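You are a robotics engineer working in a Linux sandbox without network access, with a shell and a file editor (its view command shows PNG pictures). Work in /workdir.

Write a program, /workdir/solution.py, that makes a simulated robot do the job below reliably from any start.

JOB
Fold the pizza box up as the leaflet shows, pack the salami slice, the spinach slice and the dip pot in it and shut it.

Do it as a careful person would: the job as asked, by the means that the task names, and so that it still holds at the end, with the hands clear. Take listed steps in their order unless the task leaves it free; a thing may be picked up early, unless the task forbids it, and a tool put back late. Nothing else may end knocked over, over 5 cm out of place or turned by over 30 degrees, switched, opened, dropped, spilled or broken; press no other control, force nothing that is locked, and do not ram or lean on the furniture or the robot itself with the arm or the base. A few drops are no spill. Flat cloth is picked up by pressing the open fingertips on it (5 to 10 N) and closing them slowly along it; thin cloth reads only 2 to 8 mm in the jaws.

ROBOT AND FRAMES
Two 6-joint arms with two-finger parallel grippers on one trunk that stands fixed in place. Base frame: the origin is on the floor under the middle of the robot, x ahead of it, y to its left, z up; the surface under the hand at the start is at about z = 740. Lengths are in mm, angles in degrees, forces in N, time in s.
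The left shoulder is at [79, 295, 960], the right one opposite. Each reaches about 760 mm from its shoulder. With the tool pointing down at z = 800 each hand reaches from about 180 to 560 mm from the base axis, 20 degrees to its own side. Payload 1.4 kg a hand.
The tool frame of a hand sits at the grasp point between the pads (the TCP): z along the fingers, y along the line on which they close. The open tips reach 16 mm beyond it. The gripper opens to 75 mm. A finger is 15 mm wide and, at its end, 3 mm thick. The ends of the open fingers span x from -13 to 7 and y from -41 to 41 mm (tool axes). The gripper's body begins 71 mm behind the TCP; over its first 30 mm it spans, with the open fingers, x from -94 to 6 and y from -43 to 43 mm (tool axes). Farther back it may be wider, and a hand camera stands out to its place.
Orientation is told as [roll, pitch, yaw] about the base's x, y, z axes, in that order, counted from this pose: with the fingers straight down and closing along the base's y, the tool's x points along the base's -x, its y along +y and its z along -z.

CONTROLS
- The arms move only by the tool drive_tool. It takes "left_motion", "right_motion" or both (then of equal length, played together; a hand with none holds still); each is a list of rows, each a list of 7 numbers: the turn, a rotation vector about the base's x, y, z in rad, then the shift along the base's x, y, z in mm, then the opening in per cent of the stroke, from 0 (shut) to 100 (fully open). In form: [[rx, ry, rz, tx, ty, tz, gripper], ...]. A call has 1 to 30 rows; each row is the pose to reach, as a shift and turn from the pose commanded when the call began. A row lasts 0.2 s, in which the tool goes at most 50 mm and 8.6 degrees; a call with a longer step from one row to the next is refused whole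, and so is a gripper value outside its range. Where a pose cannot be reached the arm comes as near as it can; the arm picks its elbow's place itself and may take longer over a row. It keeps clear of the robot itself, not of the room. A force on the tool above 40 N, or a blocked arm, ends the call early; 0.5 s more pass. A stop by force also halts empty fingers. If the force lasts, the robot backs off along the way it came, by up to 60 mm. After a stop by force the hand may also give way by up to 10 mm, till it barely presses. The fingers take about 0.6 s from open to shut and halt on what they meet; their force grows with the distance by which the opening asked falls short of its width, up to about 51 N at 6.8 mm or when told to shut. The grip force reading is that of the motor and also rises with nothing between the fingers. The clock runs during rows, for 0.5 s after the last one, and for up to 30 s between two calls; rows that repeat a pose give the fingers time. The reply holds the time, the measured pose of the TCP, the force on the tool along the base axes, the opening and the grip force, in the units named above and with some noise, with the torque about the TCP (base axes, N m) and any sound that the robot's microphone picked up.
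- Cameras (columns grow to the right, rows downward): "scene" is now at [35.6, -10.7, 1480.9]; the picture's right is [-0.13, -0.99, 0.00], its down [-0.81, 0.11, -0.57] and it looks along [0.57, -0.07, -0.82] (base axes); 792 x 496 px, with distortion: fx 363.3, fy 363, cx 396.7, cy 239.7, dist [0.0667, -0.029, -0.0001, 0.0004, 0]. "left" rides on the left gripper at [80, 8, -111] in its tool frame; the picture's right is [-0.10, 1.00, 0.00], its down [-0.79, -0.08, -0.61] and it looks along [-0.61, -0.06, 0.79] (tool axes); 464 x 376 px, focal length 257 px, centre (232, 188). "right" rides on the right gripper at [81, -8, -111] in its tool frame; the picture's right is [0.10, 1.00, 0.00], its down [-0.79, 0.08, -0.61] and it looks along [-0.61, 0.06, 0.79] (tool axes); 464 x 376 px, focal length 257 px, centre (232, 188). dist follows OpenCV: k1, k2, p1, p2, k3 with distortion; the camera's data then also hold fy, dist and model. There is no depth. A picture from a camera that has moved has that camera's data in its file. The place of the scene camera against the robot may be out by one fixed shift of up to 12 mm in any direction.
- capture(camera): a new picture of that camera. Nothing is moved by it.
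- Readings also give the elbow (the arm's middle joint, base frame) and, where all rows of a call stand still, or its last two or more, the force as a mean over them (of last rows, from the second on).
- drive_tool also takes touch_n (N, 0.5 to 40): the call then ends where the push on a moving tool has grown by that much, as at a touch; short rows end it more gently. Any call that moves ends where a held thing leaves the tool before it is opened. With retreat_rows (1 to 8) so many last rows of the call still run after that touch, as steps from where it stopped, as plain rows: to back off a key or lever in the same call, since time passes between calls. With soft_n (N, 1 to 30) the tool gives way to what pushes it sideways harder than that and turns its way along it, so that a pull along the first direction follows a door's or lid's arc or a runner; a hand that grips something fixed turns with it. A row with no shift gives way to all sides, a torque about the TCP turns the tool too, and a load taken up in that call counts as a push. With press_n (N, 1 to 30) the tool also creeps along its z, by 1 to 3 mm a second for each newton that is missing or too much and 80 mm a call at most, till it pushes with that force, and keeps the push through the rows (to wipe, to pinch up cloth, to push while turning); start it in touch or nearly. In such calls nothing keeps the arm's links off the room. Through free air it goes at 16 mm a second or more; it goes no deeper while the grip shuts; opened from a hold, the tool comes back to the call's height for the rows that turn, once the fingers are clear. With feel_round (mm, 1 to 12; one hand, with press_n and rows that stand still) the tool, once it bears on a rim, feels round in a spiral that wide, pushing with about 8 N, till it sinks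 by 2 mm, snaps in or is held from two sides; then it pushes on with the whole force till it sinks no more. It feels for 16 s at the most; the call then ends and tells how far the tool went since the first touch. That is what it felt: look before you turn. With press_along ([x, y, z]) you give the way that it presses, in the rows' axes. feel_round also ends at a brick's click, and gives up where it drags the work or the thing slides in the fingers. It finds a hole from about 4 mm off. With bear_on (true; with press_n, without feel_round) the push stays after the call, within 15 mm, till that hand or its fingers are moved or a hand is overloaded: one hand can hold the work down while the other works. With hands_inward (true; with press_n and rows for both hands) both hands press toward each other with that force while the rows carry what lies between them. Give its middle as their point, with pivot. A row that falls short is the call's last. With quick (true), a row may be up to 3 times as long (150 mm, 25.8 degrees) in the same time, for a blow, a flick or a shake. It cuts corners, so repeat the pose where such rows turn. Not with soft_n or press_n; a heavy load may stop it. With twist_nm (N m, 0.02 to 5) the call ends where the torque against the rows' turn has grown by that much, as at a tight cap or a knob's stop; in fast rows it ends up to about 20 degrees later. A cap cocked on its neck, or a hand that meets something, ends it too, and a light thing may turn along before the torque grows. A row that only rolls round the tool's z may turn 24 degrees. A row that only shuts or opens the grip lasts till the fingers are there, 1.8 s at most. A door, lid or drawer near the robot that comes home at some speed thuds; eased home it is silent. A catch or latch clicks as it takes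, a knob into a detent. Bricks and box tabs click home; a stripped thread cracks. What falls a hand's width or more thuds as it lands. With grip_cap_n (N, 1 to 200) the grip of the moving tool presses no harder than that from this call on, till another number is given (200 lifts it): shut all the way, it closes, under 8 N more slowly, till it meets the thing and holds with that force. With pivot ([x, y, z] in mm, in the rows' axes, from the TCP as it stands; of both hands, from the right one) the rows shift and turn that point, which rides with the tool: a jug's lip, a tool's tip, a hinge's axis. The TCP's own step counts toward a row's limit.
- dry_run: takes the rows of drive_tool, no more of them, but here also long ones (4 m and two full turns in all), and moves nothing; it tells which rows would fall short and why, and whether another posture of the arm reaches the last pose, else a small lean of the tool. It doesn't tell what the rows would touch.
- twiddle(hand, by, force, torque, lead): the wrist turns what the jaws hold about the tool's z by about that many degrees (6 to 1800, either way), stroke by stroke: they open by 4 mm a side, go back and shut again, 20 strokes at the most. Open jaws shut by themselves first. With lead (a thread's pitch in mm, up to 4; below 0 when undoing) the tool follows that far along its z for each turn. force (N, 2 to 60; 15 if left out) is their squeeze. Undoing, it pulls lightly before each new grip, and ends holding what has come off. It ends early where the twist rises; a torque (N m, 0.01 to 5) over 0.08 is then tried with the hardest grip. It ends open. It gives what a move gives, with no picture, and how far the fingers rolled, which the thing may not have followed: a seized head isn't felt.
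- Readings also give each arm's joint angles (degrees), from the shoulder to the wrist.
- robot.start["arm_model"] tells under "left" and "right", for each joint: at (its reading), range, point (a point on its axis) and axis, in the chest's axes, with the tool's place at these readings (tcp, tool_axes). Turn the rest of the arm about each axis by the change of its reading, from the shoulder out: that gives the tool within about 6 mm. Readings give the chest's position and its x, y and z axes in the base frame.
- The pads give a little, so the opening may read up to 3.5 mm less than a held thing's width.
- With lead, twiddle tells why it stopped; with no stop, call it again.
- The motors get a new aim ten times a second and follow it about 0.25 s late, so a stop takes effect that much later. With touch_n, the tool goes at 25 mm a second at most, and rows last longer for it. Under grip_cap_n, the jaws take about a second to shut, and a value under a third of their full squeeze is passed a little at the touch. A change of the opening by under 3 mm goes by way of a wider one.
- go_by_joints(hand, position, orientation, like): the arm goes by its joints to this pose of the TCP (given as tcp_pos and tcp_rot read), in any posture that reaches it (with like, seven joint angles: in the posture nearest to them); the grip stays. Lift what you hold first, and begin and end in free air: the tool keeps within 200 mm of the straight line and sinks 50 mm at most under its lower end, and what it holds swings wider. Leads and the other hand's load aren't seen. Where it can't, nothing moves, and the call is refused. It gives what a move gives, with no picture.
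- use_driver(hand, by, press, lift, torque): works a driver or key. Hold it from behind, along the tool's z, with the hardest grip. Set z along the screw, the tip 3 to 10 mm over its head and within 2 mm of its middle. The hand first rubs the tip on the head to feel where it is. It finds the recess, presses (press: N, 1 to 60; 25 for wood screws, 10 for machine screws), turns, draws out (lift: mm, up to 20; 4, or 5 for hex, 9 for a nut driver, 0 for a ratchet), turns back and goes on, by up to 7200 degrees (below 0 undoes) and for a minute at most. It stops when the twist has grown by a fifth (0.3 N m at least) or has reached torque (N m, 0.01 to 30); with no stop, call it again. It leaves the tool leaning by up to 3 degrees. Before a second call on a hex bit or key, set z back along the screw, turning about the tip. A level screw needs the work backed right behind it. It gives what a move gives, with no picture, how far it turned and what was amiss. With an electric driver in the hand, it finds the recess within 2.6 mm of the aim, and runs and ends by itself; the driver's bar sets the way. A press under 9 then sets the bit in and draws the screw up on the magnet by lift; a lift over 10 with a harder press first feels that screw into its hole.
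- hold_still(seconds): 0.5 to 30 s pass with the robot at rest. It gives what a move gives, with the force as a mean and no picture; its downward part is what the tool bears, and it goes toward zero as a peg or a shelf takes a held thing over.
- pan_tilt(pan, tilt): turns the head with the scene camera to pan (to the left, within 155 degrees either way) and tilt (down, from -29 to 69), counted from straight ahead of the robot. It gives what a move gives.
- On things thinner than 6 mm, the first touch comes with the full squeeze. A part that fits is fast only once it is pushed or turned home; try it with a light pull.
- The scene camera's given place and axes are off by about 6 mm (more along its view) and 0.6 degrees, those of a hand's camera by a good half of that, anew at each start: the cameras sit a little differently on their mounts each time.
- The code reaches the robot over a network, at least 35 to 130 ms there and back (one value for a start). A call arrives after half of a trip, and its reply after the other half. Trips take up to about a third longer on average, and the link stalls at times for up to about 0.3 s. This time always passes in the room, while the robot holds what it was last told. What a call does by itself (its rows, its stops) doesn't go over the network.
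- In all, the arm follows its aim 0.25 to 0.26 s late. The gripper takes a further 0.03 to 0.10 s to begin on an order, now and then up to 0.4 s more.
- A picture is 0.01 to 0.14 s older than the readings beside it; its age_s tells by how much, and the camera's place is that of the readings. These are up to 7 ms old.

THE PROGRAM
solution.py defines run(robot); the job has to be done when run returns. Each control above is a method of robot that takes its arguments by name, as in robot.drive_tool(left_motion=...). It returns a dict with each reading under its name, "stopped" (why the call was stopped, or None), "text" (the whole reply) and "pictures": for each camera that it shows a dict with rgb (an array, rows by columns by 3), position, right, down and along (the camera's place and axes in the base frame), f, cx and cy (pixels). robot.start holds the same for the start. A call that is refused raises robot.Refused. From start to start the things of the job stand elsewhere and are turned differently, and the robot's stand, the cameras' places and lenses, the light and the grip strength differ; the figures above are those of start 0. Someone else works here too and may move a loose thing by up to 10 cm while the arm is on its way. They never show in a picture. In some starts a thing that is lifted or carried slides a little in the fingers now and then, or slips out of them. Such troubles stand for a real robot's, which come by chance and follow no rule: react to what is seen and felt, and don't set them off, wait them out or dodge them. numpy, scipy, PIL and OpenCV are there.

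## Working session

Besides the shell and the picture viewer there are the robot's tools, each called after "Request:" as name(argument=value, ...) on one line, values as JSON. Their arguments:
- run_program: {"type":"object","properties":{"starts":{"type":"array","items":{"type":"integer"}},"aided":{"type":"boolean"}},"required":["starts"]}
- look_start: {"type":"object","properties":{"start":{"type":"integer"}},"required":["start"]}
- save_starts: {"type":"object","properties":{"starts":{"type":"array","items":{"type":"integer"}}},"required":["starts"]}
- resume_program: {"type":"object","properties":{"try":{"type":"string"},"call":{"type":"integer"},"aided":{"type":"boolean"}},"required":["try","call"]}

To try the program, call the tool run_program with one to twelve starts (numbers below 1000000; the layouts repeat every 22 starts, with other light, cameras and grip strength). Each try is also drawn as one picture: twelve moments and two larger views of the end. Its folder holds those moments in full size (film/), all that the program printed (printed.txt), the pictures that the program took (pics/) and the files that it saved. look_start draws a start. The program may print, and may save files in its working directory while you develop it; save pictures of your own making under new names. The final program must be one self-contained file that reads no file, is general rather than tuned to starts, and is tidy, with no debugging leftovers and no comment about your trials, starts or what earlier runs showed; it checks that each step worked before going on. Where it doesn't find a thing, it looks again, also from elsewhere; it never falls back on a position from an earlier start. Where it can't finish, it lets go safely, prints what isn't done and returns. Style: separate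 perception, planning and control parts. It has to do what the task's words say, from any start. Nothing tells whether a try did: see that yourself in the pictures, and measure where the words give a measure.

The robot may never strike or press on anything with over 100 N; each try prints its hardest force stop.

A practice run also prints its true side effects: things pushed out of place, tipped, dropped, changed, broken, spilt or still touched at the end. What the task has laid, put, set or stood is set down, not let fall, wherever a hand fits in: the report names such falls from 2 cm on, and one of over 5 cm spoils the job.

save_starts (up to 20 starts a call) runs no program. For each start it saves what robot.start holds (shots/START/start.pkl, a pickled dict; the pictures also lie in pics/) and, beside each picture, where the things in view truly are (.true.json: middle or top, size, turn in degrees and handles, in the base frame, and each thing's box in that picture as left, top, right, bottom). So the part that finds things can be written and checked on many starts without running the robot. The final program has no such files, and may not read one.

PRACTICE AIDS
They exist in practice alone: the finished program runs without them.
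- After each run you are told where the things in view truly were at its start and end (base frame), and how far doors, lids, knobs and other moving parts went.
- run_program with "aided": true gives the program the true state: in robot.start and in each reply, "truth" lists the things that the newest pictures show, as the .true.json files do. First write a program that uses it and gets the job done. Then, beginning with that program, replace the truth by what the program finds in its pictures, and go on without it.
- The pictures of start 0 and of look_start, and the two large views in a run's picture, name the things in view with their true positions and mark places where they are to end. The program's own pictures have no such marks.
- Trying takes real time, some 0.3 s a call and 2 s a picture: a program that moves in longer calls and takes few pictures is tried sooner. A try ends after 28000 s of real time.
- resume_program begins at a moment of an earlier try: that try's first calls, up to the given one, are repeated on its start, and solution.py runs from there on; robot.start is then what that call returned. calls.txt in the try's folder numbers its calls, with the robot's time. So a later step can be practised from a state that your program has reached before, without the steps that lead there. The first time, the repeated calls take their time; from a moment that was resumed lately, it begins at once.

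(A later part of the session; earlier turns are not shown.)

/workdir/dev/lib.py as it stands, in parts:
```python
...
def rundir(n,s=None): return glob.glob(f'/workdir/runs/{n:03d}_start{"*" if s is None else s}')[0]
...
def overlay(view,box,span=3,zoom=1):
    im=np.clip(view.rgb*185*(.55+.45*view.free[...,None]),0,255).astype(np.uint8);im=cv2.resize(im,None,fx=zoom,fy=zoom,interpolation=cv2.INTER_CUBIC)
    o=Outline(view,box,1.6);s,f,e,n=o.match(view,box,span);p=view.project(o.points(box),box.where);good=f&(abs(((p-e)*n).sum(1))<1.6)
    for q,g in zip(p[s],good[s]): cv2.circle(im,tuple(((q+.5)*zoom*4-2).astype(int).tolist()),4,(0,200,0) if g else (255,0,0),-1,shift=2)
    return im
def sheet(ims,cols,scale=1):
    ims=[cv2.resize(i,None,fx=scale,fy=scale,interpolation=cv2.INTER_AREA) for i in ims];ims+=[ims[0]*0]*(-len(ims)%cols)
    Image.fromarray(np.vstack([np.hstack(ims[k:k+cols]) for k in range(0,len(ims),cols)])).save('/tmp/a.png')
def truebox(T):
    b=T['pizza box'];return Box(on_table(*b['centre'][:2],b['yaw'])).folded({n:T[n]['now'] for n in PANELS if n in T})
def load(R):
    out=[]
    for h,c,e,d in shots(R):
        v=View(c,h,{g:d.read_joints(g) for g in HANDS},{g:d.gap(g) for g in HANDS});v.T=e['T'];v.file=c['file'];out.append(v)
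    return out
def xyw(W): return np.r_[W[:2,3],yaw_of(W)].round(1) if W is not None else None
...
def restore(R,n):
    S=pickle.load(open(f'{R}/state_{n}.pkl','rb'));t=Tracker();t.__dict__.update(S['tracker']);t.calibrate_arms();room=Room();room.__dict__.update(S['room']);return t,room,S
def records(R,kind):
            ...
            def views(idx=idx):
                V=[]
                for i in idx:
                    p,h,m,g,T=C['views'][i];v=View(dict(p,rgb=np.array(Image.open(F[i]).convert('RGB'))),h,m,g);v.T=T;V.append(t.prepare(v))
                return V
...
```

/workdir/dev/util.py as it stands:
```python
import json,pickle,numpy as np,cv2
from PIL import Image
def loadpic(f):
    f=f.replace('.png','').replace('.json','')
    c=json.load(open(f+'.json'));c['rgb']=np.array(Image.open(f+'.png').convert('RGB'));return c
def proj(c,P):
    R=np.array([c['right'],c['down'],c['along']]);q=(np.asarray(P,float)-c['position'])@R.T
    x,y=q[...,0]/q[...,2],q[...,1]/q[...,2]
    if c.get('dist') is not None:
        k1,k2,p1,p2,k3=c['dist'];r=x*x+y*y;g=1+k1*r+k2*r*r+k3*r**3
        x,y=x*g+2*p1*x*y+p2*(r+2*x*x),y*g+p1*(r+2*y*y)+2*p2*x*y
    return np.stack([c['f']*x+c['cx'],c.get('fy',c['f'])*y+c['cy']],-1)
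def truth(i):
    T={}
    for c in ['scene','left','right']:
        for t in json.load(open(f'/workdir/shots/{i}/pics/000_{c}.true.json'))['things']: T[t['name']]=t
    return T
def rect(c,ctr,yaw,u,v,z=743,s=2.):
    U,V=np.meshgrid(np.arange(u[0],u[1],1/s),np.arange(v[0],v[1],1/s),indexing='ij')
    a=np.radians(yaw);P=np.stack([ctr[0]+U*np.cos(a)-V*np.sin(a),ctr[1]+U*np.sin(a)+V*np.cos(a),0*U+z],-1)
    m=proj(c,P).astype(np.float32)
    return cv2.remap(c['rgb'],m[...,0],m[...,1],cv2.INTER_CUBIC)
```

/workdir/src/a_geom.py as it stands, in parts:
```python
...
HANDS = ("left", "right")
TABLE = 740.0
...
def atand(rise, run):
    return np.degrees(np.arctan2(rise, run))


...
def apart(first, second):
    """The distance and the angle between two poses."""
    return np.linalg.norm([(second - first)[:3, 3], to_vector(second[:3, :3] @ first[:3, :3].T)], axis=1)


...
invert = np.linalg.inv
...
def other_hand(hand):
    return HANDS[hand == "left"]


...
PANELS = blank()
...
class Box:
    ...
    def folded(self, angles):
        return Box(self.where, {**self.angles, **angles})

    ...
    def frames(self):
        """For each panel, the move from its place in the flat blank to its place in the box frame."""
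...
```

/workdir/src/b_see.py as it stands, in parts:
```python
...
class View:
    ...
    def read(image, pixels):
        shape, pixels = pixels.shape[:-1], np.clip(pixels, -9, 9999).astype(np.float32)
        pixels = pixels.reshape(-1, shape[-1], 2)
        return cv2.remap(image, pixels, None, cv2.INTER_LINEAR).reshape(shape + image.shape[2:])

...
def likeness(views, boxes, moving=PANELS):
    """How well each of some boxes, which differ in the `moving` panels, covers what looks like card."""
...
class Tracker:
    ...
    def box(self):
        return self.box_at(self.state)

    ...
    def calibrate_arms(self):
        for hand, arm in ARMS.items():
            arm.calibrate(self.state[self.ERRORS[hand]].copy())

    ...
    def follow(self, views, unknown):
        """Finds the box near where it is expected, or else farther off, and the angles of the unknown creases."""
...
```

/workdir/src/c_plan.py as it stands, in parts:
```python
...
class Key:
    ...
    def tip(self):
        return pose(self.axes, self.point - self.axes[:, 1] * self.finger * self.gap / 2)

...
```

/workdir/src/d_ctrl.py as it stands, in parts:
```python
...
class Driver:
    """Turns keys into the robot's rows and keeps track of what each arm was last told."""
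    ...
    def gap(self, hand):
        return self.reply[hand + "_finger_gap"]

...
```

```bash
cd /workdir/dev; cat > ea.py <<'E'
from lib import *
import re
out=[]
def attempts(R,pat):
    L={x['n']:x for x in pickle.load(open(R+'/log.pkl','rb'))};M=[(int(m[1]),m[2]) for m in re.finditer(r'^== (\d+) (.*) clock',open(R+'/log.txt').read(),re.M)]+[(max(L),'')]
    for (a,t),(b,_) in zip(M,M[1:]):
        if re.search(pat,t): restore(R,a);yield t,[L[k] for k in range(a,b+1) if k in L]
def drv(e): d=Driver.__new__(Driver);d.reply=e['o'];return d
if __name__=='__main__':
  for R in sorted(glob.glob('/workdir/runs/%s_start*'%sys.argv[1])):
    for t,E in attempts(R,'ear'):
        n=t[9:];A=[e['T'][n]['now'] if n in e['T'] else 0 for e in E];k=int(np.argmax(np.diff(A)))
        if max(np.diff(A))<20: continue
        e0,e1=E[k],E[k+2];h=max(HANDS,key=lambda h:apart(drv(e0).tip(h),drv(e1).tip(h))[1]);o=[]
        for e in(e0,e1):
            b=truebox(e['T']);F=b.where@b.frames()[n];P=PANELS[n];up=np.sign(P.crease[0])*X
            T=invert(F)@drv(e).tip(h);o+=[(T[:3,3]-P.crease)@P.out,T[:3,3]@up-91.5,atand(T[:3,2]@P.out,-T[:3,2]@up)]
        hold=(invert(b.where)@drv(e1).tip(other_hand(h)))[:2,3]*np.sign(P.crease[:2])
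        out.append((int(np.sign(T[:3,0]@P.out)),round(o[2]),'%s %s %s r%.0f h%.0f > r%.0f h%.0f t%.0f | %.0f>%.0f rest %.0f boxrot %.0f hold %s'%(R[-2:],''.join(w[0] for w in n.split()),h[0],*o[:2],*o[3:],A[k],max(A),A[-1],abs(e1['T']['pizza box']['yaw']-e0['T']['pizza box']['yaw']),(hold/47).round().astype(int))))
  for o in sorted(out): print(*o)
E
./py ea.py 089 | awk '{split($12,a,">"); if(a[2]>118)print}'
```

```text
(no output)
```

```bash
cd /workdir/dev; ./py ea.py 089 | awk '{split($13,a,">"); if(a[2]>118)print}' | sed 's/boxrot/br/; s/hold//; s/rest//'
```

```text
-1 -10 31 lfe r r28 h30 > r30 h30 t-10 | 0>144  85 br 0  [-1 -1]
-1 0 29 lfe r r29 h28 > r29 h28 t0 | -0>144  85 br 0  [-1 -1]
-1 0 30 lfe r r28 h31 > r31 h32 t0 | -1>144  85 br 0  [ 0 -1]
-1 0 33 lfe r r29 h32 > r29 h32 t0 | -0>144  85 br 0  [ 0 -1]
-1 0 44 lfe r r27 h29 > r29 h29 t0 | 0>143  85 br 0  [ 0 -1]
-1 0 46 lfe r r29 h30 > r30 h30 t-0 | 1>143  85 br 0  [-1 -1]
-1 0 57 lfe r r27 h29 > r31 h29 t0 | 0>144  85 br 0  [-1 -1]
-1 4 23 rbe l r30 h30 > r26 h33 t2 | 77>155  85 br 1  [ 0 -1]
-1 10 27 lfe r r33 h28 > r30 h28 t10 | 1>144  86 br 1  [ 0 -1]
-1 13 57 lbe l r29 h30 > r27 h30 t13 | 44>148  88 br 1  [-1  0]
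-1 14 47 lbe l r29 h31 > r25 h31 t12 | 43>148  88 br 1  [0 0]
-1 20 23 lbe r r31 h29 > r33 h29 t25 | -1>147  87 br 0  [-1  1]
-1 20 23 lfe r r29 h28 > r31 h28 t20 | 0>144  85 br 0  [0 0]
-1 20 27 lbe r r32 h29 > r34 h28 t25 | -1>148  88 br 1  [-1  1]
-1 20 47 lfe r r29 h31 > r32 h31 t20 | 1>144  85 br 0  [0 0]
-1 20 50 lfe r r30 h26 > r31 h26 t20 | 0>143  85 br 0  [-1  1]
-1 25 44 lbe r r29 h32 > r29 h32 t24 | 80>147  88 br 0  [0 1]
-1 33 29 lbe r r28 h33 > r32 h33 t33 | 45>138  82 br 3  [0 1]
-1 33 30 lbe r r30 h30 > r32 h30 t33 | 44>135  80 br 6  [0 1]
-1 33 44 lbe r r28 h31 > r29 h31 t33 | 43>134  79 br 3  [-1  0]
-1 33 46 lbe r r29 h32 > r29 h33 t33 | 46>135  80 br 4  [-1  1]
-1 33 50 lbe r r30 h30 > r30 h31 t33 | 45>132  78 br 8  [0 1]
-1 34 30 lbe l r26 h31 > r26 h31 t32 | 80>132  80 br 4  [-1 -1]
-1 34 33 lbe r r27 h33 > r30 h34 t34 | 46>138  82 br 3  [0 1]
-1 34 46 lbe r r26 h30 > r26 h31 t32 | 80>129  80 br 14  [0 1]
-1 35 30 lbe l r29 h28 > r28 h28 t31 | 82>132  80 br 5  [-1 -1]
-1 35 46 lbe r r26 h30 > r27 h30 t30 | 81>128  80 br 13  [-1  1]
1 -5 46 rfe l r40 h29 > r44 h29 t-4 | 76>146  87 br 3  [-1 -1]
1 0 23 rfe l r36 h30 > r41 h30 t-1 | 42>143  85 br 0  [-1  0]
1 0 27 rfe l r37 h34 > r40 h34 t-1 | 42>143  85 br 0  [0 0]
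1 0 29 rbe l r39 h28 > r27 h115 t3 | 1>149  77 br 7  [ 0 -1]
1 0 29 rfe l r40 h28 > r38 h28 t-0 | 43>144  85 br 0  [-1  0]
1 0 30 rbe l r36 h29 > r37 h29 t1 | 1>146  87 br 1  [ 0 -1]
1 0 30 rfe l r38 h31 > r37 h30 t-0 | 42>143  85 br 0  [-1  0]
1 0 33 rbe l r38 h27 > r39 h27 t2 | 0>145  86 br 1  [ 0 -1]
1 0 33 rfe l r36 h28 > r36 h28 t-0 | 42>143  85 br 0  [-1  0]
1 0 44 rfe l r37 h29 > r38 h28 t-0 | 43>143  85 br 0  [-1 -1]
1 0 47 rbe l r41 h33 > r35 h33 t2 | 1>150  89 br 3  [ 0 -1]
1 0 47 rfe l r36 h30 > r42 h29 t-0 | 42>143  85 br 0  [-1 -1]
1 0 50 rbe l r42 h29 > r36 h30 t2 | 1>146  87 br 1  [ 0 -1]
1 0 50 rfe l r33 h29 > r37 h29 t-0 | 64>143  84 br 0  [-1  0]
1 0 57 rbe l r41 h26 > r38 h26 t1 | -0>145  86 br 1  [ 0 -1]
1 0 57 rfe l r36 h33 > r39 h33 t-0 | 43>144  85 br 0  [-1  0]
1 4 44 rbe l r37 h31 > r37 h32 t4 | 66>144  85 br 1  [ 0 -1]
1 10 46 rfe l r37 h27 > r38 h27 t4 | 42>131  77 br 7  [-1  0]
1 14 29 rbe l r36 h33 > r35 h33 t12 | 79>131  77 br 10  [ 0 -1]
1 14 29 rbe l r37 h31 > r35 h31 t12 | 78>128  77 br 12  [ 0 -1]
1 15 29 rbe l r36 h31 > r17 h117 t11 | 78>125  77 br 12  [ 0 -1]
1 15 29 rbe l r38 h33 > r36 h32 t11 | 79>133  77 br 8  [-1 -1]
1 25 23 rbe l r38 h38 > r35 h38 t21 | 67>129  76 br 11  [-1  1]
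1 25 29 rbe l r38 h37 > r37 h37 t20 | 79>135  77 br 7  [-1 -1]
```

```bash
cd /workdir/dev; cat > cr.py <<'E'
from ea import *
D=[]
for R in sorted(sum([glob.glob('/workdir/runs/%s_start*'%a) for a in sys.argv[2:]],[])):
    line=[];pn=''
    for t,E in attempts(R,sys.argv[1]):
        n=t[9:];A=[e['T'][n]['now'] if n in e['T'] else 0 for e in E]
        h=min(HANDS,key=lambda h:min(drv(e).tip(h)[2,3] for e in E[-14:]));ks=[k for k,e in enumerate(E) if drv(e).tip(h)[2,3]<TABLE+26 and e['o'][h+'_wrist_force'][2]>7]
        if n!=pn: line.append('|'+''.join(w[0] for w in n.split())+h[0]);pn=n
        if A[0]>27 or len(ks)<6: line.append('(%.0f)'%A[-1]);continue
        k=ks[-1];line.append('%.0f:%.0f>%.0f'%(drv(E[k-1]).gap(h),A[k-1],A[k]))
    print(R[-2:],*line)
E
./py cr.py side 088 089
```

```text
22 |lsl 32:0>0 46:6>41 45:22>58 41:34>71 (75) (85) |rsl 46:7>42 45:22>59 (47) (78) (85)
24 |lsl 46:7>41 44:22>60 39:38>110 (78) (84) |rsl 46:7>40 43:24>62 (61) (79) (84)
25 |lsl 45:8>42 45:24>60 38:38>78 (76) (85) |rsl 38:0>0 38:0>0 45:7>1 46:10>44 44:24>62 (74) (84)
26 |lsl 45:7>42 45:22>59 41:34>72 (76) (85) |rsl 46:5>0 28:0>0 42:0>0 46:6>2 45:10>44 45:24>60 40:37>75 (76) (86)
28 |lsl (1) 46:8>42 44:24>61 (38) (74) (84) |rsl 46:8>42 45:24>61 (47) (72) (85)
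35 |lsl 51:8>0 45:8>42 45:23>59 40:36>79 (77) (85) |rsl 53:8>0 52:7>1 46:8>43 45:25>63 (71) (80)
37 |lsl 43:8>0 44:8>-0 42:8>0 45:8>43 46:20>57 41:34>89 (76) (84) |rsl 0:0>0 46:8>42 45:23>60 39:37>78 (76) (84)
38 |lsl 45:8>3 45:11>45 42:26>62 (61) (76) (82) |rsl 45:8>42 43:24>59 (47) (78) (85)
23 |lsl 45:7>41 42:24>61 3:88>116 (78) (84) |rsl 0:0>0 38:0>0 45:8>9 45:18>54 42:31>70 (76) (85)
27 |lsl 46:8>42 45:24>62 (46) (76) (84) |rsl 44:8>6 46:14>49 41:28>66 (75) (84)
29 |lsl 50:8>0 50:8>0 46:7>3 46:11>45 45:25>64 (47) (77) (84) |rsl 49:8>0 46:8>41 44:24>60 (34) (76) (84)
30 |lsl 46:7>0 45:8>43 42:25>62 (65) (78) (84) |rsl 22:0>0 46:7>2 45:10>44 41:26>61 (36) (76) (85)
31 |lsl 46:8>6 46:15>50 44:28>67 (75) (84) |rsl 49:8>0 46:8>42 45:22>58 (33) (75) (85)
32 |lsl 53:8>0 52:7>0 54:8>0 (0) 50:8>0 53:7>0 53:8>0 54:7>0 54:8>0 53:8>0 52:8>0 53:8>0 53:7>0 51:7>41 45:23>58 41:33>72
33 |lsl 54:7>0 52:8>0 49:8>0 52:8>0 51:8>7 46:15>50 44:28>65 (71) (80) |rsl 46:7>42 45:23>58 42:33>70 (76) (85)
44 |lsl 39:1>1 35:1>1 39:0>0 32:0>0 34:1>0 39:0>0 40:0>0 31:0>0 45:7>40 44:22>58 40:36>79 (76) (84) |rsl 35:0>0 0:0>0 45:7>4 45:12>46 45:25>64 (75) (75) (85)
46 |lsl 44:7>42 45:23>60 11:79>117 (62) (78) (84) |rsl 45:8>42 44:24>63 (48) (79) (85)
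47 |lsl 35:1>1 45:7>41 44:23>58 40:36>78 (75) (84) |rsl 44:7>41 44:24>60 (28) (43) (78) (85)
50 |lsl 52:7>0 (0) 53:7>0 52:8>0 51:8>0 49:8>2 47:10>45 45:25>61 40:36>75 (67) (79) (85) |rsl 53:8>0 51:8>0 53:8>0 53:7>0 53:8>1 55:8>41 46:22>58 41:36>76 (75) (85)
57 |lsl 52:8>41 45:23>59 40:36>75 (68) (80) (85) |rsl 51:8>41 45:23>58 41:34>74 (76) (85)
```

```bash
cd /workdir/dev; cat > cr2.py <<'E'
from ea import *
for s in sys.argv[3:]:
    R=rundir(int(sys.argv[1]),s)
    for t,E in attempts(R,sys.argv[2]):
        n=t[9:];A=[e['T'][n]['now'] if n in e['T'] else 0 for e in E];P=PANELS[n]
        h=min(HANDS,key=lambda h:min(drv(e).tip(h)[2,3] for e in E[-14:]));ks=[k for k,e in enumerate(E) if drv(e).tip(h)[2,3]<TABLE+26 and e['o'][h+'_wrist_force'][2]>7]
        if A[0]>8 or len(ks)<6: continue
        o=[]
        for k in range(ks[-1]-5,ks[-1]):
            d=drv(E[k]);T=invert(truebox(E[k]['T']).where)@d.tip(h);g=d.gap(h);y=T[:3,1]*np.sign(T[:3,1]@P.out)
            o.append('%.0f/%.0f l%.0f'%(g,E[k]['o'][h+'_gripper_force'],atand(y[2],y@P.out))+(' i%.0f'%(g/2-(T[:3,3]-P.crease)@P.out) if k==ks[-1]-5 else ''))
        print(s,n[0],' | '.join(o),'%.0f>%.0f'%(A[ks[-1]-1],A[ks[-1]]))
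E
./py cr2.py 89 "left side" 44 27 46 57 29 33 47; ./py cr2.py 89 "right side" 23 
```

```text
44 l 60/0 l-2 i4 | 54/10 l-3 | 54/14 l-2 | 54/15 l0 | 39/0 l4 1>1
44 l 61/0 l-2 i4 | 54/10 l-2 | 54/14 l-2 | 54/14 l0 | 35/0 l4 1>1
44 l 60/0 l-3 i4 | 54/7 l-3 | 53/15 l-2 | 53/15 l-0 | 39/0 l4 0>0
44 l 61/0 l-2 i4 | 55/9 l-3 | 54/13 l-2 | 54/15 l-0 | 32/0 l3 0>0
44 l 60/0 l-2 i4 | 54/8 l-3 | 54/15 l-2 | 54/14 l0 | 34/0 l3 1>0
44 l 60/0 l-2 i4 | 54/7 l-3 | 53/14 l-2 | 53/15 l0 | 39/0 l4 0>0
44 l 60/0 l-2 i4 | 54/4 l-2 | 54/14 l-2 | 53/15 l0 | 40/0 l4 0>0
44 l 60/0 l-3 i4 | 54/9 l-3 | 54/15 l-2 | 54/15 l-0 | 31/0 l3 0>0
44 l 60/0 l-2 i3 | 53/9 l-3 | 52/14 l-2 | 52/14 l0 | 45/19 l4 7>40
27 l 61/0 l-2 i5 | 53/6 l-2 | 48/4 l-2 | 48/15 l1 | 46/18 l4 8>42
46 l 60/0 l-2 i2 | 49/10 l-2 | 49/14 l-2 | 49/15 l1 | 44/19 l4 7>42
57 l 60/0 l-3 i4 | 53/7 l-3 | 53/14 l-3 | 53/16 l-1 | 52/16 l4 8>41
29 l 60/0 l-2 i3 | 54/7 l-3 | 53/16 l-2 | 52/16 l-0 | 50/15 l4 8>0
29 l 60/0 l-3 i3 | 54/6 l-3 | 53/16 l-2 | 53/16 l-0 | 50/13 l4 8>0
29 l 60/0 l-2 i3 | 53/8 l-3 | 52/14 l-2 | 50/14 l0 | 46/16 l4 7>3
29 l 61/0 l-2 i4 | 54/8 l-3 | 50/7 l-1 | 47/13 l1 | 46/17 l5 11>45
33 l 60/0 l-3 i4 | 59/4 l-3 | 54/14 l-3 | 54/14 l-1 | 54/17 l3 7>0
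33 l 61/0 l-2 i5 | 55/9 l-3 | 54/14 l-2 | 54/14 l0 | 52/12 l4 8>0
33 l 60/0 l-2 i4 | 53/8 l-3 | 52/11 l-2 | 52/15 l1 | 49/12 l5 8>0
33 l 60/0 l-2 i5 | 55/10 l-3 | 55/10 l-2 | 55/16 l0 | 52/16 l4 8>0
33 l 59/0 l-3 i3 | 53/10 l-3 | 53/16 l-2 | 53/16 l0 | 51/15 l4 8>7
33 l 60/0 l-2 i5 | 54/8 l-3 | 51/11 l-2 | 47/14 l1 | 46/17 l5 15>50
47 l 61/0 l-2 i3 | 55/10 l-2 | 54/15 l-2 | 54/14 l-0 | 35/0 l3 1>1
47 l 61/0 l-2 i3 | 54/5 l-3 | 51/15 l-2 | 51/16 l-0 | 45/20 l4 7>41
23 r 60/0 l-3 i7 | 47/17 l-2 | 45/14 l-2 | 16/6 l-0 | 0/4 l2 0>0
23 r 60/0 l-3 i6 | 51/11 l-3 | 51/14 l-2 | 51/15 l0 | 38/0 l4 0>0
23 r 60/0 l-3 i5 | 51/12 l-3 | 50/15 l-2 | 50/15 l0 | 45/20 l5 8>9
```

```bash
cd /workdir/dev; ./py cr.py "wing|flap" 088 089 | grep "|"
```

```text
22 |lfl 44:8>14 42:22>58 39:31>68 (57) |llwl 46:9>17 43:25>61 39:35>72 (88) |rlwl 44:8>3 39:12>46 38:27>62 (33) (67) (93)
25 |lfl 45:8>9 44:16>52 37:28>64 (52) |llwl 43:8>0 45:9>3 44:11>43 42:23>58 35:34>70 (86) |rlwl 42:9>3 42:11>7 41:16>45 37:26>61 (45) (92)
26 |lfl (0)
28 |lfl 42:8>8 43:17>51 37:28>64 (59) |llwl 43:8>0 44:8>0 44:8>0 43:8>0 43:8>0 43:9>4 43:12>7 43:16>51 37:28>64 (38) (89) |rlwl 41:8>3 38:12>46 37:27>62 (35) (81) (99)
35 |lfl 44:8>5 44:14>46 37:26>61 3:88>112 |llwl 38:9>2 44:11>11 42:19>12 44:20>53 36:29>65 (65) (94) |rlwl 41:8>0 42:8>1 42:9>4 41:12>7 42:15>46 37:26>60 34:37>73 (89)
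37 |lfl 44:8>4 42:12>46 40:25>61 (36) (59) |llwl 44:9>2 44:10>6 44:14>6 44:14>50 42:28>63 (73) (99) |rlwl 24:0>0 39:8>9 42:18>52 37:30>65 (74) (99)
38 |lfl 26:3>0 42:11>46 40:24>60 2:90>115 |llwl 44:9>5 44:14>14 43:23>47 37:28>51 40:31>54 38:32>57 38:35>58 36:37>61 (70) (93) |rlwl 42:8>0 42:8>0 42:8>0 25:0>0 (4) 39:13>47 (29) (76) (101)
23 |lfl 43:8>10 44:19>53 38:28>65 (53) |llwl 43:8>4 43:12>11 42:19>55 36:31>67 (83) (101) |rlwl 38:9>0 14:0>0 37:8>0 38:8>0 41:8>0 40:9>7 43:15>13 41:21>54 36:30>67 (83)
30 |lfl 44:8>6 44:14>48 40:26>61 2:91>118 |llwl 45:9>5 44:13>14 43:22>54 42:32>64 (86) |rlwl 42:8>4 42:12>6 39:14>48 37:27>63 (28) (44) (92)
33 |lfl 38:9>44 41:24>58 40:32>70 (58) |llwl 44:8>5 46:14>16 40:24>55 40:31>68 (85) |rlwl 43:8>7 40:16>51 39:30>65 (37) (91)
44 |lfl 39:9>43 39:25>60 39:35>72 (60) |llwl 44:8>0 44:8>0 44:8>3 44:11>5 44:12>7 45:16>51 41:29>65 (80) (102) |rlwl 39:8>43 38:25>60 34:36>73 (35) (86)
47 |lfl 42:8>4 42:12>15 41:22>58 35:33>70 (58) |llwl 44:8>0 45:9>0 44:8>2 44:11>8 44:17>52 41:29>65 (78) (101) |rlwl 40:9>2 (8) 39:17>51 36:30>65 (69) (91)
50 |lfl 44:8>12 42:21>56 40:30>67 (55) |llwl 45:8>6 43:14>49 41:28>64 (80) (101) |rlwl 41:8>6 39:15>50 37:29>65 (45) (93)
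57 |lfl 43:8>13 43:21>50 40:27>63 34:37>73 (56) |llwl 40:9>15 43:22>55 37:32>68 (31) (79) (103) |rlwl 38:8>42 38:24>59 34:35>71 (76) (102)
```

```bash
cd /workdir/dev; for s in 44 23 46 47 27 50 29 30 33 57; do echo "$s clicks: $(grep -o 'click' ../runs/089_start$s/log.txt | wc -l) $(grep -n ' fw=' ../runs/089_start$s/log.txt | sed 's/^[0-9]*:\([0-9]*\).* \(fw=[-0-9]*\).*/\1:\2/' | tail -4 | tr '\n' ' ')"; done; W=130 ./sm 89 30 raise | cut -c1-1100
```

```text
44 clicks: 2 457:fw=84 458:fw=90 
23 clicks: 2 344:fw=87 345:fw=89 346:fw=90 
46 clicks: 2 362:fw=89 363:fw=90 364:fw=91 365:fw=90 
47 clicks: 2 344:fw=91 345:fw=90 346:fw=91 347:fw=90 
27 clicks: 2 321:fw=91 322:fw=90 323:fw=91 325:fw=90 
50 clicks: 2 521:fw=90 1456:fw=64 1457:fw=61 1458:fw=52 
29 clicks: 2 371:fw=85 372:fw=90 374:fw=91 375:fw=90 
30 clicks: 2 892:fw=14 893:fw=13 894:fw=14 902:fw=26 
33 clicks: 2 352:fw=83 353:fw=90 357:fw=91 358:fw=90 
57 clicks: 2 355:fw=85 356:fw=90 357:fw=91 358:fw=90 

#781 ST 6.4 410,140,30.0 | SL left [-92.36449778  40.          31.48754147] 9 410,140,30.0 | 782 l g24/0 F0,1,1 @-93,42,102 lfe=84 fw=50 | R 783 err -0,2,0.0 fw 89(50) wt 79(41) iw 100(72) rfe 90(84) | 786 l g2/54 F0,0,0 @-92,43,32 ls=88 lfe=86 | 787 l g24/0 F0,1,-2 @-94,48,100 pb=413,136,30 ls=84 lfe=85 | M 797 l | A left 5.9 | R 800 err -4,-1,-0.5 fw 89(50) wt 79(41) iw 100(72) rfe 90(84) | R 803 err 0,1,-0.1 fw 89(50) wt 79(41) iw 100(72) rfe 90(84) | 806 l g0/38 F1,3,-2 @0,348,3 r g0/42 F-5,-1,16 @-5,-1,3 left hand out of reach, approached as far as the arm can: row 4 (row 4: th | PRINT Trying to raise the lid: a move ended early: out of reach. | M 814 err -2,2,-0.0 fw 89(50) wt 79(41) iw 100(72) bw 2(0) l -2(-0) | 
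#814 A left 6.5 | R 817 err -2,2,-0.0 fw 89(50) wt 79(41) iw 100(72) | 819 l g0/42 F0,0,0 @-3,369,69 pb=413,137,30 | R 820 err 0,1,0.5 fw 89(50) wt 79(41) iw 100(72) | 826 l g0/42 F1,1,0 @-4,344,6 r g0/42 F-2,0,16 @-4,7,3 left hand out of reach, approached as far as the arm can: row 4 (row 4: the  | PRINT Trying to raise the lid: a move ended early: out of reach. | 828 r g0/42 F7,0,-1 @-5,-46,66 pb=412,138,30 | M 834 err -3,1,-0.1 fw 89(50) wt 79(41) iw 100(72) bw 2(-0) l -2(0) | 
#834 A left 6.2 | R 837 err -3,1,-0.2 fw 89(50) wt 79(41) iw 100(72) | R 840 err 1,2,0.4 fw 89(50) wt 79(41) iw 100(72) | 843 l g0/41 F3,2,-2 @-4,344,4 r g0/42 F-2,-1,14 @-7,15,3 left hand out of reach, approached as far as the arm can: row 4 (row 4: t | PRINT Trying to raise the lid: a move ended early: out of reach. | 845 r g0/41 F9,1,-2 @-8,-40,65 pb=408,146,31 fw=52 | M 851 err -3,2,-0.6 fw 89(52) wt 79(41) iw 100(72) bw 2(-0) l -2(0) | 
#851 A left 5.0 | R 854 err -2,2,-0.8 fw 89(52) wt 79(41) iw 100(72) | 855 r g0/42 F-2,0,16 @-8,16,3 pb=407,148,31 | R 857 err 0,0,-0.3 fw 89(52) wt 79(41) iw 100(72) | 860 l g0/41 F-3,-1,2 @-1,334,4 r g0/42 F0,-1,16 @-9,19,3 left hand out of reach, approached as far as the arm can: row 5 (row 5: t | PRINT Trying to raise the lid: a move ended early: out of reach. | 862 r g0/41 F1,0,-1 @-12,-45,67 pb=395,170,32 fw=49 | M 868 err -4,2,-0.6 fw 89(49) wt 79(41) iw 100(72) bw 1(-0) l -2(0) rfe 90(84) | 
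#868 ST 6.4 410,140,30.0 | SL left [92.23627536 40.         31.49096362] 9 410,140,30.0 | R 870 err -2,2,-1.0 fw 89(49) wt 79(41) iw 100(72) rfe 90(84) | 873 l g2/54 F1,-1,1 @93,40,30 pb=392,170,31 rs=89 rfe=86 | 874 l g24/0 F-2,2,0 @90,38,93 pb=411,145,30 rs=85 rfe=85 | M 883 r | A left 6.5 | R 885 err -3,2,-0.7 fw 89(49) wt 79(41) iw 100(72) | 886 r g0/40 F-1,0,17 @-6,6,3 pb=405,159,30 lfe=79 fw=17 wt=46 iw=78 | R 888 err -1,-10,-0.6 fw 89(17) wt 79(46) iw 100(78) lf 52(61) lfe 90(79) | 891 l g0/39 F2,2,2 @1,203,87 r g0/40 F2,0,15 @-9,20,3 pb=413,146,29 lfe=85 lbe=78 bw=5 l=52 | 892 l g0/39 F-1,1,2 @0,157,11 r g0/40 F0,-2,16 @-9,21,3 lfe=86 bw=7 fw=14 l=51 rfe=86 | 893 l g0/39 F-2,5,3 @-3,98,58 r g0/39 F-5,-1,14 @-21,52,4 ls=81 lfe=89 lbe=89 bw=88 fw=13 rs=84 rbe=89 l=27 rfe=88 | 894 l g0/38 F0,-1,-1 @-2,275,123 r g0/39 F0,0,14 @-19,34,3 lbe=80 bw=32 fw=14 rbe=87 l=26 lf=62 rfe=89 | 895 r g0/39 F-10,-2,-1 @-11,31,75 pb=415,147,29 lfe=86 iw=79 rs=83 | M 901 err -4,0,-1.0 fw 89(14) wt 79(46) iw 100(79) bw 34(32) l 23(26) lf 53(62) ls 88(81) | 
```

```bash
cd /workdir/dev; W=140 ./lf 89 30 340 782 | grep -E "^==|click|wt=|iw=|ls=|rs=|sound|hear" | grep -v "wing\|flap" | sed 's/ clock.*//' | head -50
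```

```text
345 l g0/36 F0,2,18 @-47,65,4 r g0/39 F-2,-2,1 @-33,-81,87 ls=83 lfe=89 fw=87 wt=7 iw=32 rs=83 rfe=89
346 l g0/36 F-1,1,18 @-47,66,4 r g37/50 F1,5,4 @-47,-82,5 pb=346,173,40 ls=85 lfe=90 fw=90 wt=14 iw=123 rs=85 rfe=90
347 l g0/36 F1,1,16 @-47,66,4 r g36/46 F-2,2,4 @-48,-81,5 ls=86 wt=9 iw=128 rs=86
348 l g0/35 F0,1,18 @-46,66,4 r g36/52 F2,3,6 @-47,-81,5 wt=7 iw=131
349 l g0/36 F0,1,19 @-47,66,4 r g35/51 F-2,1,6 @-47,-82,4 ls=87 wt=6 iw=133 rs=87
350 l g0/36 F1,1,18 @-47,66,4 r g10/9 F-2,-2,6 @-48,-91,5 ls=88 fw=91 wt=55 iw=122 rs=88
351 l g0/36 F0,-1,-1 @-49,68,73 fw=90 wt=57 iw=121
352 l g0/36 F0,-1,1 @70,-88,106 iw=120
363 l g0/36 F0,0,8 @74,-90,55 wt=58
365 l g0/36 F3,-1,14 @74,-89,55 wt=60 iw=119
367 l g0/36 F-2,4,18 @74,-88,53 wt=70 iw=109
368 wt=71 iw=108
369 l g0/36 F1,-1,23 @74,-87,52 ls=89 wt=80 iw=99 rs=89 heard: click, click
370 wt=81
371 l g0/36 F0,1,0 @74,-90,93 wt=80
374 r g70/0 F-2,0,-1 @-39,-93,72 pb=346,176,40 wt=78 iw=100
== 379 fold the left back ear
395 r g0/39 F-2,-1,14 @0,-45,3 iw=101
402 l g3/54 F3,-1,2 @-91,132,31 pb=428,60,31 ls=88
405 l g32/0 F-1,1,0 @-66,124,82 r g0/38 F-2,0,13 @0,-46,3 ls=89 lbe=43
== 412 fold the left back ear
435 r g2/54 F-4,-2,1 @-71,115,32 ls=88 lbe=44
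437 pb=460,100,34 lbe=135 wt=76 iw=102
== 444 fold the left back ear
451 l g36/0 F0,-4,-1 @-66,98,61 r g0/37 F2,0,11 @48,-45,2 iw=103
456 pb=465,96,30 wt=74 iw=104
457 l g32/0 F-1,0,-2 @-66,99,78 r g0/37 F0,0,12 @49,-42,2 pb=461,95,32 lbe=80 iw=105
== 464 fold the left back ear
476 pb=461,90,27 lbe=132 wt=72 iw=107
== 484 fold the right back ear
497 l g2/54 F-1,1,1 @94,129,31 pb=459,93,29 ls=86 lfe=89 fw=87 wt=46 iw=92 rs=86 rfe=89
498 l g2/54 F-4,6,1 @72,63,32 r g0/36 F1,0,11 @-1,-45,2 pb=460,93,28 fw=88 iw=93 rs=85 rbe=146
499 iw=92
500 l g32/0 F-6,5,-1 @53,95,84 r g0/36 F0,-1,12 @-1,-45,2 ls=85 rbe=87
502 r g0/36 F0,-1,-2 @2,-38,70 pb=460,86,28 ls=84 lfe=85 lbe=79 fw=52 wt=41 iw=72 rfe=85
515 l g2/54 F0,1,1 @-92,42,31 pb=464,89,29 ls=88 lfe=86 rbe=86
516 l g24/0 F-1,3,-1 @-91,41,94 pb=491,95,39 ls=84 lfe=85
719 l g39/10 F4,-2,19 @105,224,4 rs=84 rlw=14
== 781 raise the lid
```

```bash
cd /workdir; sed -n 1,290p src/b_see.py
```

```text
# =====================================================================================
# Perception
# =====================================================================================

def ramp(values, none, full):
    return np.clip((values - none) / (full - none), 0, 1)


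class View:
    """A hand camera's picture and that camera's pose (x right, y down, z ahead)."""

    def __init__(self, picture, hand, motors, gaps):
        self.hand, self.motors, self.gaps = hand, motors, gaps
        self.camera = pose(np.column_stack([picture[axis] for axis in ("right", "down", "along")]), picture["position"])
        self.focus, self.centre = picture["f"], np.array([picture["cx"], picture["cy"]]) - 0.5
        rgb = cv2.GaussianBlur(np.asarray(picture["rgb"], np.float32), (0, 0), 0.6)
        grey_gripper = np.median(rgb[-32:-4, 150:-150], axis=(0, 1)) * [1, 1, 0.96]
        self.rgb = (rgb * grey_gripper.mean() / grey_gripper / 185).astype(np.float32)
        red, green, blue = np.moveaxis(self.rgb + 0.005, -1, 0)
        self.grey = ramp(blue / red, 0.73, 0.89)
        self.white = self.grey * ramp(blue, 0.36, 0.52)
        self.wood = red * ramp(green / red, 0.66, 0.74) * ramp(blue / red, 0.85, 0.75) * ramp(blue / green, 0.6, 0.7)
        self.paleness = (blue - 0.45 * red) / 0.4
        self.free = np.ones(red.shape, np.float32)

    def project(self, points, where=np.eye(4)):
        """Pixels of points given in the frame `where`; far outside the picture if behind the camera."""
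        local = carry(invert(self.camera) @ where, points)
        return self.centre + self.focus * local[..., :2] / np.maximum(local[..., 2:], 1)

    def rays(self, pixels, where=np.eye(4)):
        """The camera's place and the rays through pixels, in the frame `where`."""
        camera, flat = invert(where) @ self.camera, (pixels - self.centre) / self.focus
        return camera[:3, 3], flat @ camera[:3, :2].T + camera[:3, 2]

    def land(self, pixels, height):
        """Where the rays through pixels meet a level plane."""
        eye, rays = self.rays(pixels)
        return eye + rays * (height - eye[2]) / np.minimum(rays[..., 2:], -0.01)

    @staticmethod
    def read(image, pixels):
        shape, pixels = pixels.shape[:-1], np.clip(pixels, -9, 9999).astype(np.float32)
        pixels = pixels.reshape(-1, shape[-1], 2)
        return cv2.remap(image, pixels, None, cv2.INTER_LINEAR).reshape(shape + image.shape[2:])

    def shows(self, pixels):
        return self.read(self.free, pixels) > 0.99

    def hide(self, points):
        """Leaves out the part of the picture that a convex thing covers."""
        points = points[carry(invert(self.camera), points)[:, 2] > 15]
        if len(points) > 2:
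            hull = cv2.convexHull(self.project(points).astype(np.int32))
            cv2.fillConvexPoly(self.free, hull, 0)
            cv2.polylines(self.free, [hull], True, 0, 6)

    def hide_balls(self, middles, radii):
        for middle, radius in zip(middles, radii):
            self.hide(middle + (radius + 4) * unit(grid(*[[-1, -0.3, 0.3, 1]] * 3)))

    def hide_hand(self, tip, gap):
        finger = np.array([(x, y, z) for x, z, back in ((6, 0, 3), (-6, 0, 3), (6, -72, 25), (-80, -82, 25))
                           for y in (0, back)], float)
        for side in (-1, 1):
            self.hide(carry(tip, (finger + gap / 2 * Y) * [1, side, 1]))
        self.hide(carry(tip, grid([-94, 8], [-gap / 2 - 45, gap / 2 + 45], [-66, -140])))


def find_fingertips(views, expected):
    """Pixels of the two open fingertips, which stay dark while the background changes from view to view."""
    zoom, span = 4, 30
    brightest, found = np.max([view.rgb[..., 0] for view in views], 0), []
    for middle in expected + [0, 8]:
        pixels = middle + grid(*[np.arange(-span, span, 1 / zoom)] * 2)[:, ::-1].reshape(2 * span * zoom, -1, 2)
        patch = View.read(brightest, pixels)
        finger = np.percentile(patch, 5)
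        around = cv2.dilate(cv2.blur(patch, (9, 9)), np.ones((31, 31)))
        dark = (patch < (finger + around) / 2) & (patch < 0.75) | (around < 1.5 * finger)
        _, labels, sizes, _ = cv2.connectedComponentsWithStats(dark.astype(np.uint8))
        if len(sizes) < 2:
            return None
        blob = pixels[labels == 1 + sizes[1:, cv2.CC_STAT_AREA].argmax()]
        found.append(blob[:50 * zoom ** 2].mean(0))
    return np.array(found)


class Outline:
    """The points at which a view should show a white face of the box ending, with probes to either side."""

    def __init__(self, view, box, reach):
        self.reach, frames = reach, box.frames()
        eye, _ = view.rays(view.centre, box.where)
        self.panel = np.repeat(np.arange(len(PANELS)), [2 * len(panel.rim) for panel in PANELS.values()])
        self.flat = np.vstack([panel.rim + s * CARD / 2 * UP for panel in PANELS.values() for s in (1, -1)])
        ways = np.vstack([panel.rim_way @ frames[name][:3, :3].T for name, panel in PANELS.items() for _ in (1, -1)])
        points = self.points(box)
        across = unit(np.cross(ways, points - eye))
        seen = [box.meet(eye, points + step * across - eye) for step in (reach, 0.25, -0.25, -reach)]
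        whites = np.array([white for _, white in seen])
        keep = (whites[0] == whites[1]) & (np.abs(whites[1] - whites[2]) == 1) & (whites[2] == whites[3])
        nearest = np.minimum(seen[1][0], seen[2][0])
        keep &= np.abs(nearest - 1) < 0.03
        keep &= np.abs((ways * unit(points - eye)).sum(1)) < 0.93
        self.inward = (across * np.where(whites[0], 1, -1)[:, None])[keep]
        self.panel, self.flat, self.ways = self.panel[keep], self.flat[keep], ways[keep]

    def points(self, box):
        moves = np.array(list(box.frames().values()))[self.panel]
        return (moves[:, :3, :3] @ self.flat[..., None])[..., 0] + moves[:, :3, 3]

    def match(self, view, box, span):
        """For each point: whether it shows, whether an edge is found within `span` pixels, where, and its normal."""
        points = self.points(box)
        pixels = view.project(points, box.where)
        normals = unit((view.project(points + self.ways, box.where) - pixels)[:, ::-1] * [1, -1] + 1e-9)
        normals *= np.sign(((view.project(points + self.inward, box.where) - pixels) * normals).sum(1))[:, None]
        steps = np.arange(-span - 3, span + 3.1, 0.5)
        lines = pixels[:, None] + steps[:, None] * normals[:, None]
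        pale, white, shown = view.read(view.paleness, lines), view.read(view.white, lines), view.shows(lines)
        rise = pale[:, 8:-4] - pale[:, 4:-8]
        likely = rise * white[:, 12:] * (1.2 - np.minimum(white[:, 3:-9], white[:, :-12])) * shown[:, 12:] * shown[:, :-12]
        likely *= 1 - 0.4 * (steps[6:-6] / span) ** 2
        rows, best = np.arange(len(points)), np.clip(likely.argmax(1), 2, rise.shape[1] - 3)
        best += np.argmax([rise[rows, best + k] for k in (-1, 0, 1)], 0) - 1
        before, peak, after = (rise[rows, best + k] for k in (-1, 0, 1))
        offset = steps[6:-6][best] + np.clip(0.25 * (after - before) / np.maximum(2 * peak - before - after, 1e-4), -0.5, 0.5)
        shows = shown[:, len(steps) // 2 - 6] & shown[:, len(steps) // 2 + 6]
        return shows, shows & (likely.max(1) > 0.08), pixels + offset[:, None] * normals, normals


def search_shape(probes, around, spans, step, doubt=0.3):
    """The place near `around` (within spans of x, y and yaw) at which a shape shows best, and its score.
    Each probe is a view, an image that is bright on the shape, points on its rim and steps into it."""
    moves = grid(*(np.arange(-(span // size), span // size + 1) * size for span, size in zip(spans, (step, step, step / 2.5))))
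    places = around @ on_table(*moves.T, -TABLE)
    scores = -((moves / np.maximum(spans, 1)) ** 2).sum(1)
    for view, image, rim, inward in probes:
        for part in np.array_split(np.arange(len(places)), 1 + len(places) // 1000):
            inside, outside = (view.project(rim + sense * inward, places[part]) for sense in (1, -1))
            contrast = view.read(image, inside) - view.read(image, outside)
            scores[part] += ((contrast - doubt) * view.shows(inside) * view.shows(outside)).sum(1)
    return places[scores.argmax()], scores.max()


def search_place(views, box, span, swing):
    """The box shifted by up to `span` and turned by up to `swing` to where its outline fits best."""
    step, probes = max(span / 16, 3.0), []
    for view in views:
        outline = Outline(view, box, step if step > 3 else 1.5)
        some = slice(None, None, int(step / 2))
        probes.append((view, view.white, outline.points(box)[some], outline.reach * outline.inward[some]))
    return replace(box, where=search_shape(probes, box.where, (span, span, swing), step)[0])


def likeness(views, boxes, moving=PANELS):
    """How well each of some boxes, which differ in the `moving` panels, covers what looks like card."""
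    swept = np.vstack([carry(box.where, box.cloud(moving)) for box in boxes])
    scores = np.zeros(len(boxes))
    for view in views:
        area = np.zeros_like(view.free)
        cv2.fillConvexPoly(area, cv2.convexHull(np.clip(view.project(swept), -999, 1999).astype(np.int32)), 1)
        rows, columns = np.nonzero(area * view.free)
        stride = 1 + len(rows) // 5000
        rows, columns = rows[::stride], columns[::stride]
        pixels, card = np.column_stack([columns, rows]), (0.75 * view.grey + 0.25 * view.white)[rows, columns] - 0.6
        behind, still = boxes[0].meet(*view.rays(pixels, boxes[0].where), [name for name in PANELS if name not in moving])
        for index, box in enumerate(boxes):
            depth, white = box.meet(*view.rays(pixels, box.where), moving)
            scores[index] += card @ (np.where(depth < behind, white, still) > 0)
    return scores


def search_angle(views, box, names):
    """The box with some creases at the one angle at which it looks most like the pictures."""
    moving = list(names)
    for other, panel in PANELS.items():
        moving += [other] * (panel.parent in moving and other not in moving)
    angles = np.arange(-10, 112, 2.5)
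    boxes = [box.folded(dict.fromkeys(names, angle)) for angle in angles]
    return boxes[np.argmax(likeness(views, boxes, moving) - np.abs(angles - box.angles[names[0]]) / 5)]


def search_box(views, box, unknown):
    """The box with its unknown creases and, in turn with them, its place fitted to the pictures."""
    if len(unknown) > 1:
        box = search_angle(views, box, unknown)
    for _ in range(2):
        for name in unknown:
            box = search_angle(views, box, [name])
        box = search_place(views, box, 15, 5)
    return box


def fit_outline(view, guess, model, count):
    """Fits a model to the edges in a view, beginning with those of the box `guess`. `model` turns `count`
    parameters, which scatter about zero by one, into a camera pose and a box. Gives the parameters,
    their covariance, and how many outline points should show and how many fit."""
    values, box = np.zeros(count), guess
    for span, widest in ((9, 60), (5, 5), (3, 3)):
        outline = Outline(view, box, 1.6)
        shows, found, edges, normals = outline.match(view, box, span)

        def misses(trial):
            view.camera, shape = model(trial)
            return ((view.project(outline.points(shape), shape.where) - edges) * normals).sum(1) * found

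        slopes = np.column_stack([misses(values + 0.05 * way) for way in np.eye(count)])
        slopes = (slopes - misses(values)[:, None]) / 0.05
        for scale in np.geomspace(widest, max(span / 6, 0.6), 10):
            miss = misses(values)
            weights = 0.4 / (1 + (miss / scale) ** 2) ** 2
            sharpness = slopes.T @ (weights[:, None] * slopes) + np.eye(count)
            values -= np.linalg.solve(sharpness, slopes.T @ (weights * miss) + values)
        view.camera, box = model(values)
    return values, invert(sharpness), shows.sum(), (shows & found & (np.abs(misses(values)) < 1.6)).sum()


class Tracker:
    """One Gaussian belief about the box's place, its creases, and the errors of both arms and their cameras."""

    CREASES = [name for name in PANELS if name != "floor" and not name.endswith("tab")]
    PLACE, ANGLES, ERRORS = slice(0, 3), slice(3, 17), {"left": slice(17, 32), "right": slice(32, 47)}
    FINGERTIPS = np.array([[4, -39.5, -1.5], [4, 39.5, -1.5]])

    def __init__(self):
        self.state = np.r_[350, np.zeros(46)]
        self.covariance = np.diag(np.r_[[0.3] * 17, Arm.ERROR_SPREADS, Arm.ERROR_SPREADS] ** 2)
        self.mounts, self.leaflet, self.locked = {}, None, np.zeros(len(self.state), bool)
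        self.calibrate_arms()

    @property
    def box(self):
        return self.box_at(self.state)

    def box_at(self, state):
        return Box(on_table(*state[self.PLACE])).folded(dict(zip(self.CREASES, state[self.ANGLES])))

    def camera_at(self, state, view):
        arm, errors = copy.copy(ARMS[view.hand]), state[self.ERRORS[view.hand]]
        arm.calibrate(errors)
        askew = about(self.FINGERTIPS.mean(0), from_vector(errors[12:]))
        return arm.forward(arm.from_motors(view.motors[view.hand])) @ askew @ self.mounts[view.hand]

    def calibrate_arms(self):
        for hand, arm in ARMS.items():
            arm.calibrate(self.state[self.ERRORS[hand]].copy())

    def find_mount(self, views):
        """Shifts a camera on its hand till the open fingertips show where they do in its first pictures."""
        view = views[0]
        nominal = invert(IDEAL_ARMS[view.hand].forward(view.motors[view.hand])) @ view.camera

        def fingertips(by):
            view.camera = shift(by) @ nominal
            return view.project(self.FINGERTIPS)

        found = find_fingertips(views, fingertips(NOWHERE))
        by = NOWHERE if found is None else least_squares(lambda by: (fingertips(by) - found).ravel(), NOWHERE).x
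        self.mounts[view.hand] = shift(by) @ nominal

    def prepare(self, view):
        """Places a view's camera and leaves the robot itself out of its picture."""
        view.camera, other = self.camera_at(self.state, view), ARMS[other_hand(view.hand)]
        view.free[:] = 1
        view.hide_hand(view.camera @ invert(self.mounts[view.hand]), view.gaps[view.hand])
        view.hide_balls(other.balls(other.from_motors(view.motors[other.name]), view.gaps[other.name]), other.radii)
        view.hide(grid(*np.linspace(*BEAM, 9).T))
        if self.leaflet is not None:
            view.hide(carry(self.leaflet, grid(np.linspace(-215, 215, 9), np.linspace(-4, 285, 9)) @ [X, LEAFLET_FACE]))
        return view

    def expect(self, box):
        angles = [box.angles[name] for name in self.CREASES]
        self.state = np.r_[box.where[:2, 3], yaw_of(box.where), angles, self.state[self.ANGLES.stop:]]

    def lock(self, angles):
        """From now on these creases stay at these angles."""
        self.expect(self.box.folded(angles))
        self.locked[self.ANGLES] = [name in angles for name in self.CREASES]
        self.covariance = self.covariance * np.outer(~self.locked, ~self.locked) + np.diag(0.1 * self.locked)

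    def loosen(self, by, unknown=()):
        """Allows for the box having shifted by about that much, and for creases having changed."""
        creases = [6.0 if name in unknown or PANELS[name].parent in unknown else by / 6 for name in self.CREASES]
        self.covariance = self.covariance + np.diag(np.r_[by, by, by / 3, creases, np.zeros(30)] ** 2 * ~self.locked)

    def update(self, view, guess):
```

```bash
cd /workdir; sed -n 290,345p src/b_see.py; cd dev; cat > vf.py <<'E'
from lib import *
ims=[]
for a in sys.argv[1:]:
    r,s,n=map(int,a.split('/'))
    rec=[x for x in records(rundir(r,s),'follow') if x[0]<=n][-1];_,t,views,names=rec;t.calibrate_arms();V=views();tb=truebox(V[-1].T)
    name=names[0];angles=np.arange(-10,112,10)
    for v in V: print(a,name,v.hand,likeness([v],[t.box.folded({name:x}) for x in angles],[name]).round().astype(int))
    print('box err',xyw(invert(tb.where)@t.box.where))
    ok=t.follow(V,names);print(ok,t.box.angles[name],tb.angles[name])
    ims+=[overlay(v,t.box) for v in V[:2]]
sheet(ims,2+(len(ims)==6),1)
E
./py vf.py 89/31/258 89/46/485 89/50/585; ./lf 89 50 | grep "^M.*lbe" | head -3
```

```text
    def update(self, view, guess):
        """Takes in a view if it bears out the guess. Gives None where it shows too little to tell."""
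        root, target = np.linalg.cholesky(self.covariance), carry(view.camera, 250 * UP)

        def model(values):
            state = self.state + root @ values[6:]
            jitter = shift(0.5 * values[:3]) @ about(target, from_vector(0.18 * values[3:6]))
            return jitter @ self.camera_at(state, view), self.box_at(state)

        values, spread, shown, fitting = fit_outline(view, guess, model, len(self.state) + 6)
        if fitting < 0.55 * shown - 20:
            return False
        if fitting < 0.55 * shown or shown < 50:
            return None
        self.state, self.covariance = self.state + root @ values[6:], root @ spread[6:, 6:] @ root.T
        self.calibrate_arms()
        return True

    def refine(self, view, by):
        """Takes in a close view of a box that may have shifted by a little; false if it is elsewhere."""
        self.loosen(by)
        return self.update(view, self.box if by < 3 else search_place([view], self.box, 2 * by, by / 2)) is not False

    def follow(self, views, unknown):
        """Finds the box near where it is expected, or else farther off, and the angles of the unknown creases."""
        before, state, covariance = self.box, self.state, self.covariance
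        for span, swing in ((30, 9), (140, 50)):
            shapes = [before] + [before.sprung(unknown, 0.55)] * bool(unknown and span > 30)
            starts = [search_place([self.prepare(view) for view in views], shape, span, swing) for shape in shapes]
            starts += [before] * bool(unknown and max(apart(starts[0].where, before.where)) > 8)
            guesses = [search_box(views, start, unknown) for start in starts]
            guess = guesses[likeness(views, guesses).argmax()]
            self.loosen(6, unknown)
            self.expect(guess)
            if sum(bool(self.update(self.prepare(view), self.box)) for view in views) >= 2:
                return True
            self.state, self.covariance = state, covariance
            self.calibrate_arms()
        return False

    def find(self, views):
        """Finds the flat blank anywhere before the robot, and the arms' errors with it. Gives the views that fit."""
        self.covariance[self.PLACE, self.PLACE] += np.diag([30, 30, 8]) ** 2
        self.expect(search_place([self.prepare(view) for view in views[::2]], Box(on_table(350, 50, 0)), 240, 180))
        return [view for view in views if self.update(view, search_place([self.prepare(view)], self.box, 60, 9))]


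def rectangle(size, height, step):
    """Points on a level rectangle's rim, and steps into it."""
    rim, inward = [], []
    for across, along in ((X, Y), (-X, Y), (Y, X), (-Y, X)):
        half = np.r_[size[:2], 0] / 2
        for t in np.arange(step / 2 - half @ along, half @ along, step):
            rim.append(half * across + t * along + height * UP)
            inward.append(-across)
    return np.array(rim), np.array(inward)
89/31/258 left front ear left [670 712 840 915 932 941 948 952 959 981 966 951 955]
89/31/258 left front ear left [ 929  998 1026 1030 1009  983  952  921  886  849  807  766  723]
box err [-1.1  1.3 -0.1]
True 19.542913090108527 85.1
89/46/485 left back ear left [527 547 666 727 691 683 678 682 691 702 684 682 704]
89/46/485 left back ear left [379 512 700 741 692 696 701 707 715 722 728 732 743]
box err [24.4 18.9 13.7]
True 11.563769607137933 79.6
89/50/585 left back ear left [844 815 773 775 787 761 763 763 764 765 764 767 769]
89/50/585 left back ear right [881 843 830 830 830 830 828 828 826 826 825 823 820]
box err [ 5.2 -1.8 -2.8]
True 45.05369401718575 44.2
M 576 l318/332~2 r279/280~1 err -1,2,0.1 lbe 45(44)
M 605 l201/225~0 l147/170~4 err 0,2,0.9 lbe 111(78)
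M 628 l239/276~1 r226/268~1 err 1,3,0.9 rbe 88(87) lbe 111(78)
```

```bash
cd /workdir/dev; ./py vf.py 89/31/258 89/46/485 89/50/605 | tail -4
```

```text
89/50/605 left back ear left [674 722 837 850 840 832 827 823 830 851 813 817 838]
89/50/605 left back ear left [413 542 700 776 724 725 726 732 739 747 749 756 766]
box err [17.4 12.   8.9]
True 110.54028753972692 77.6
```

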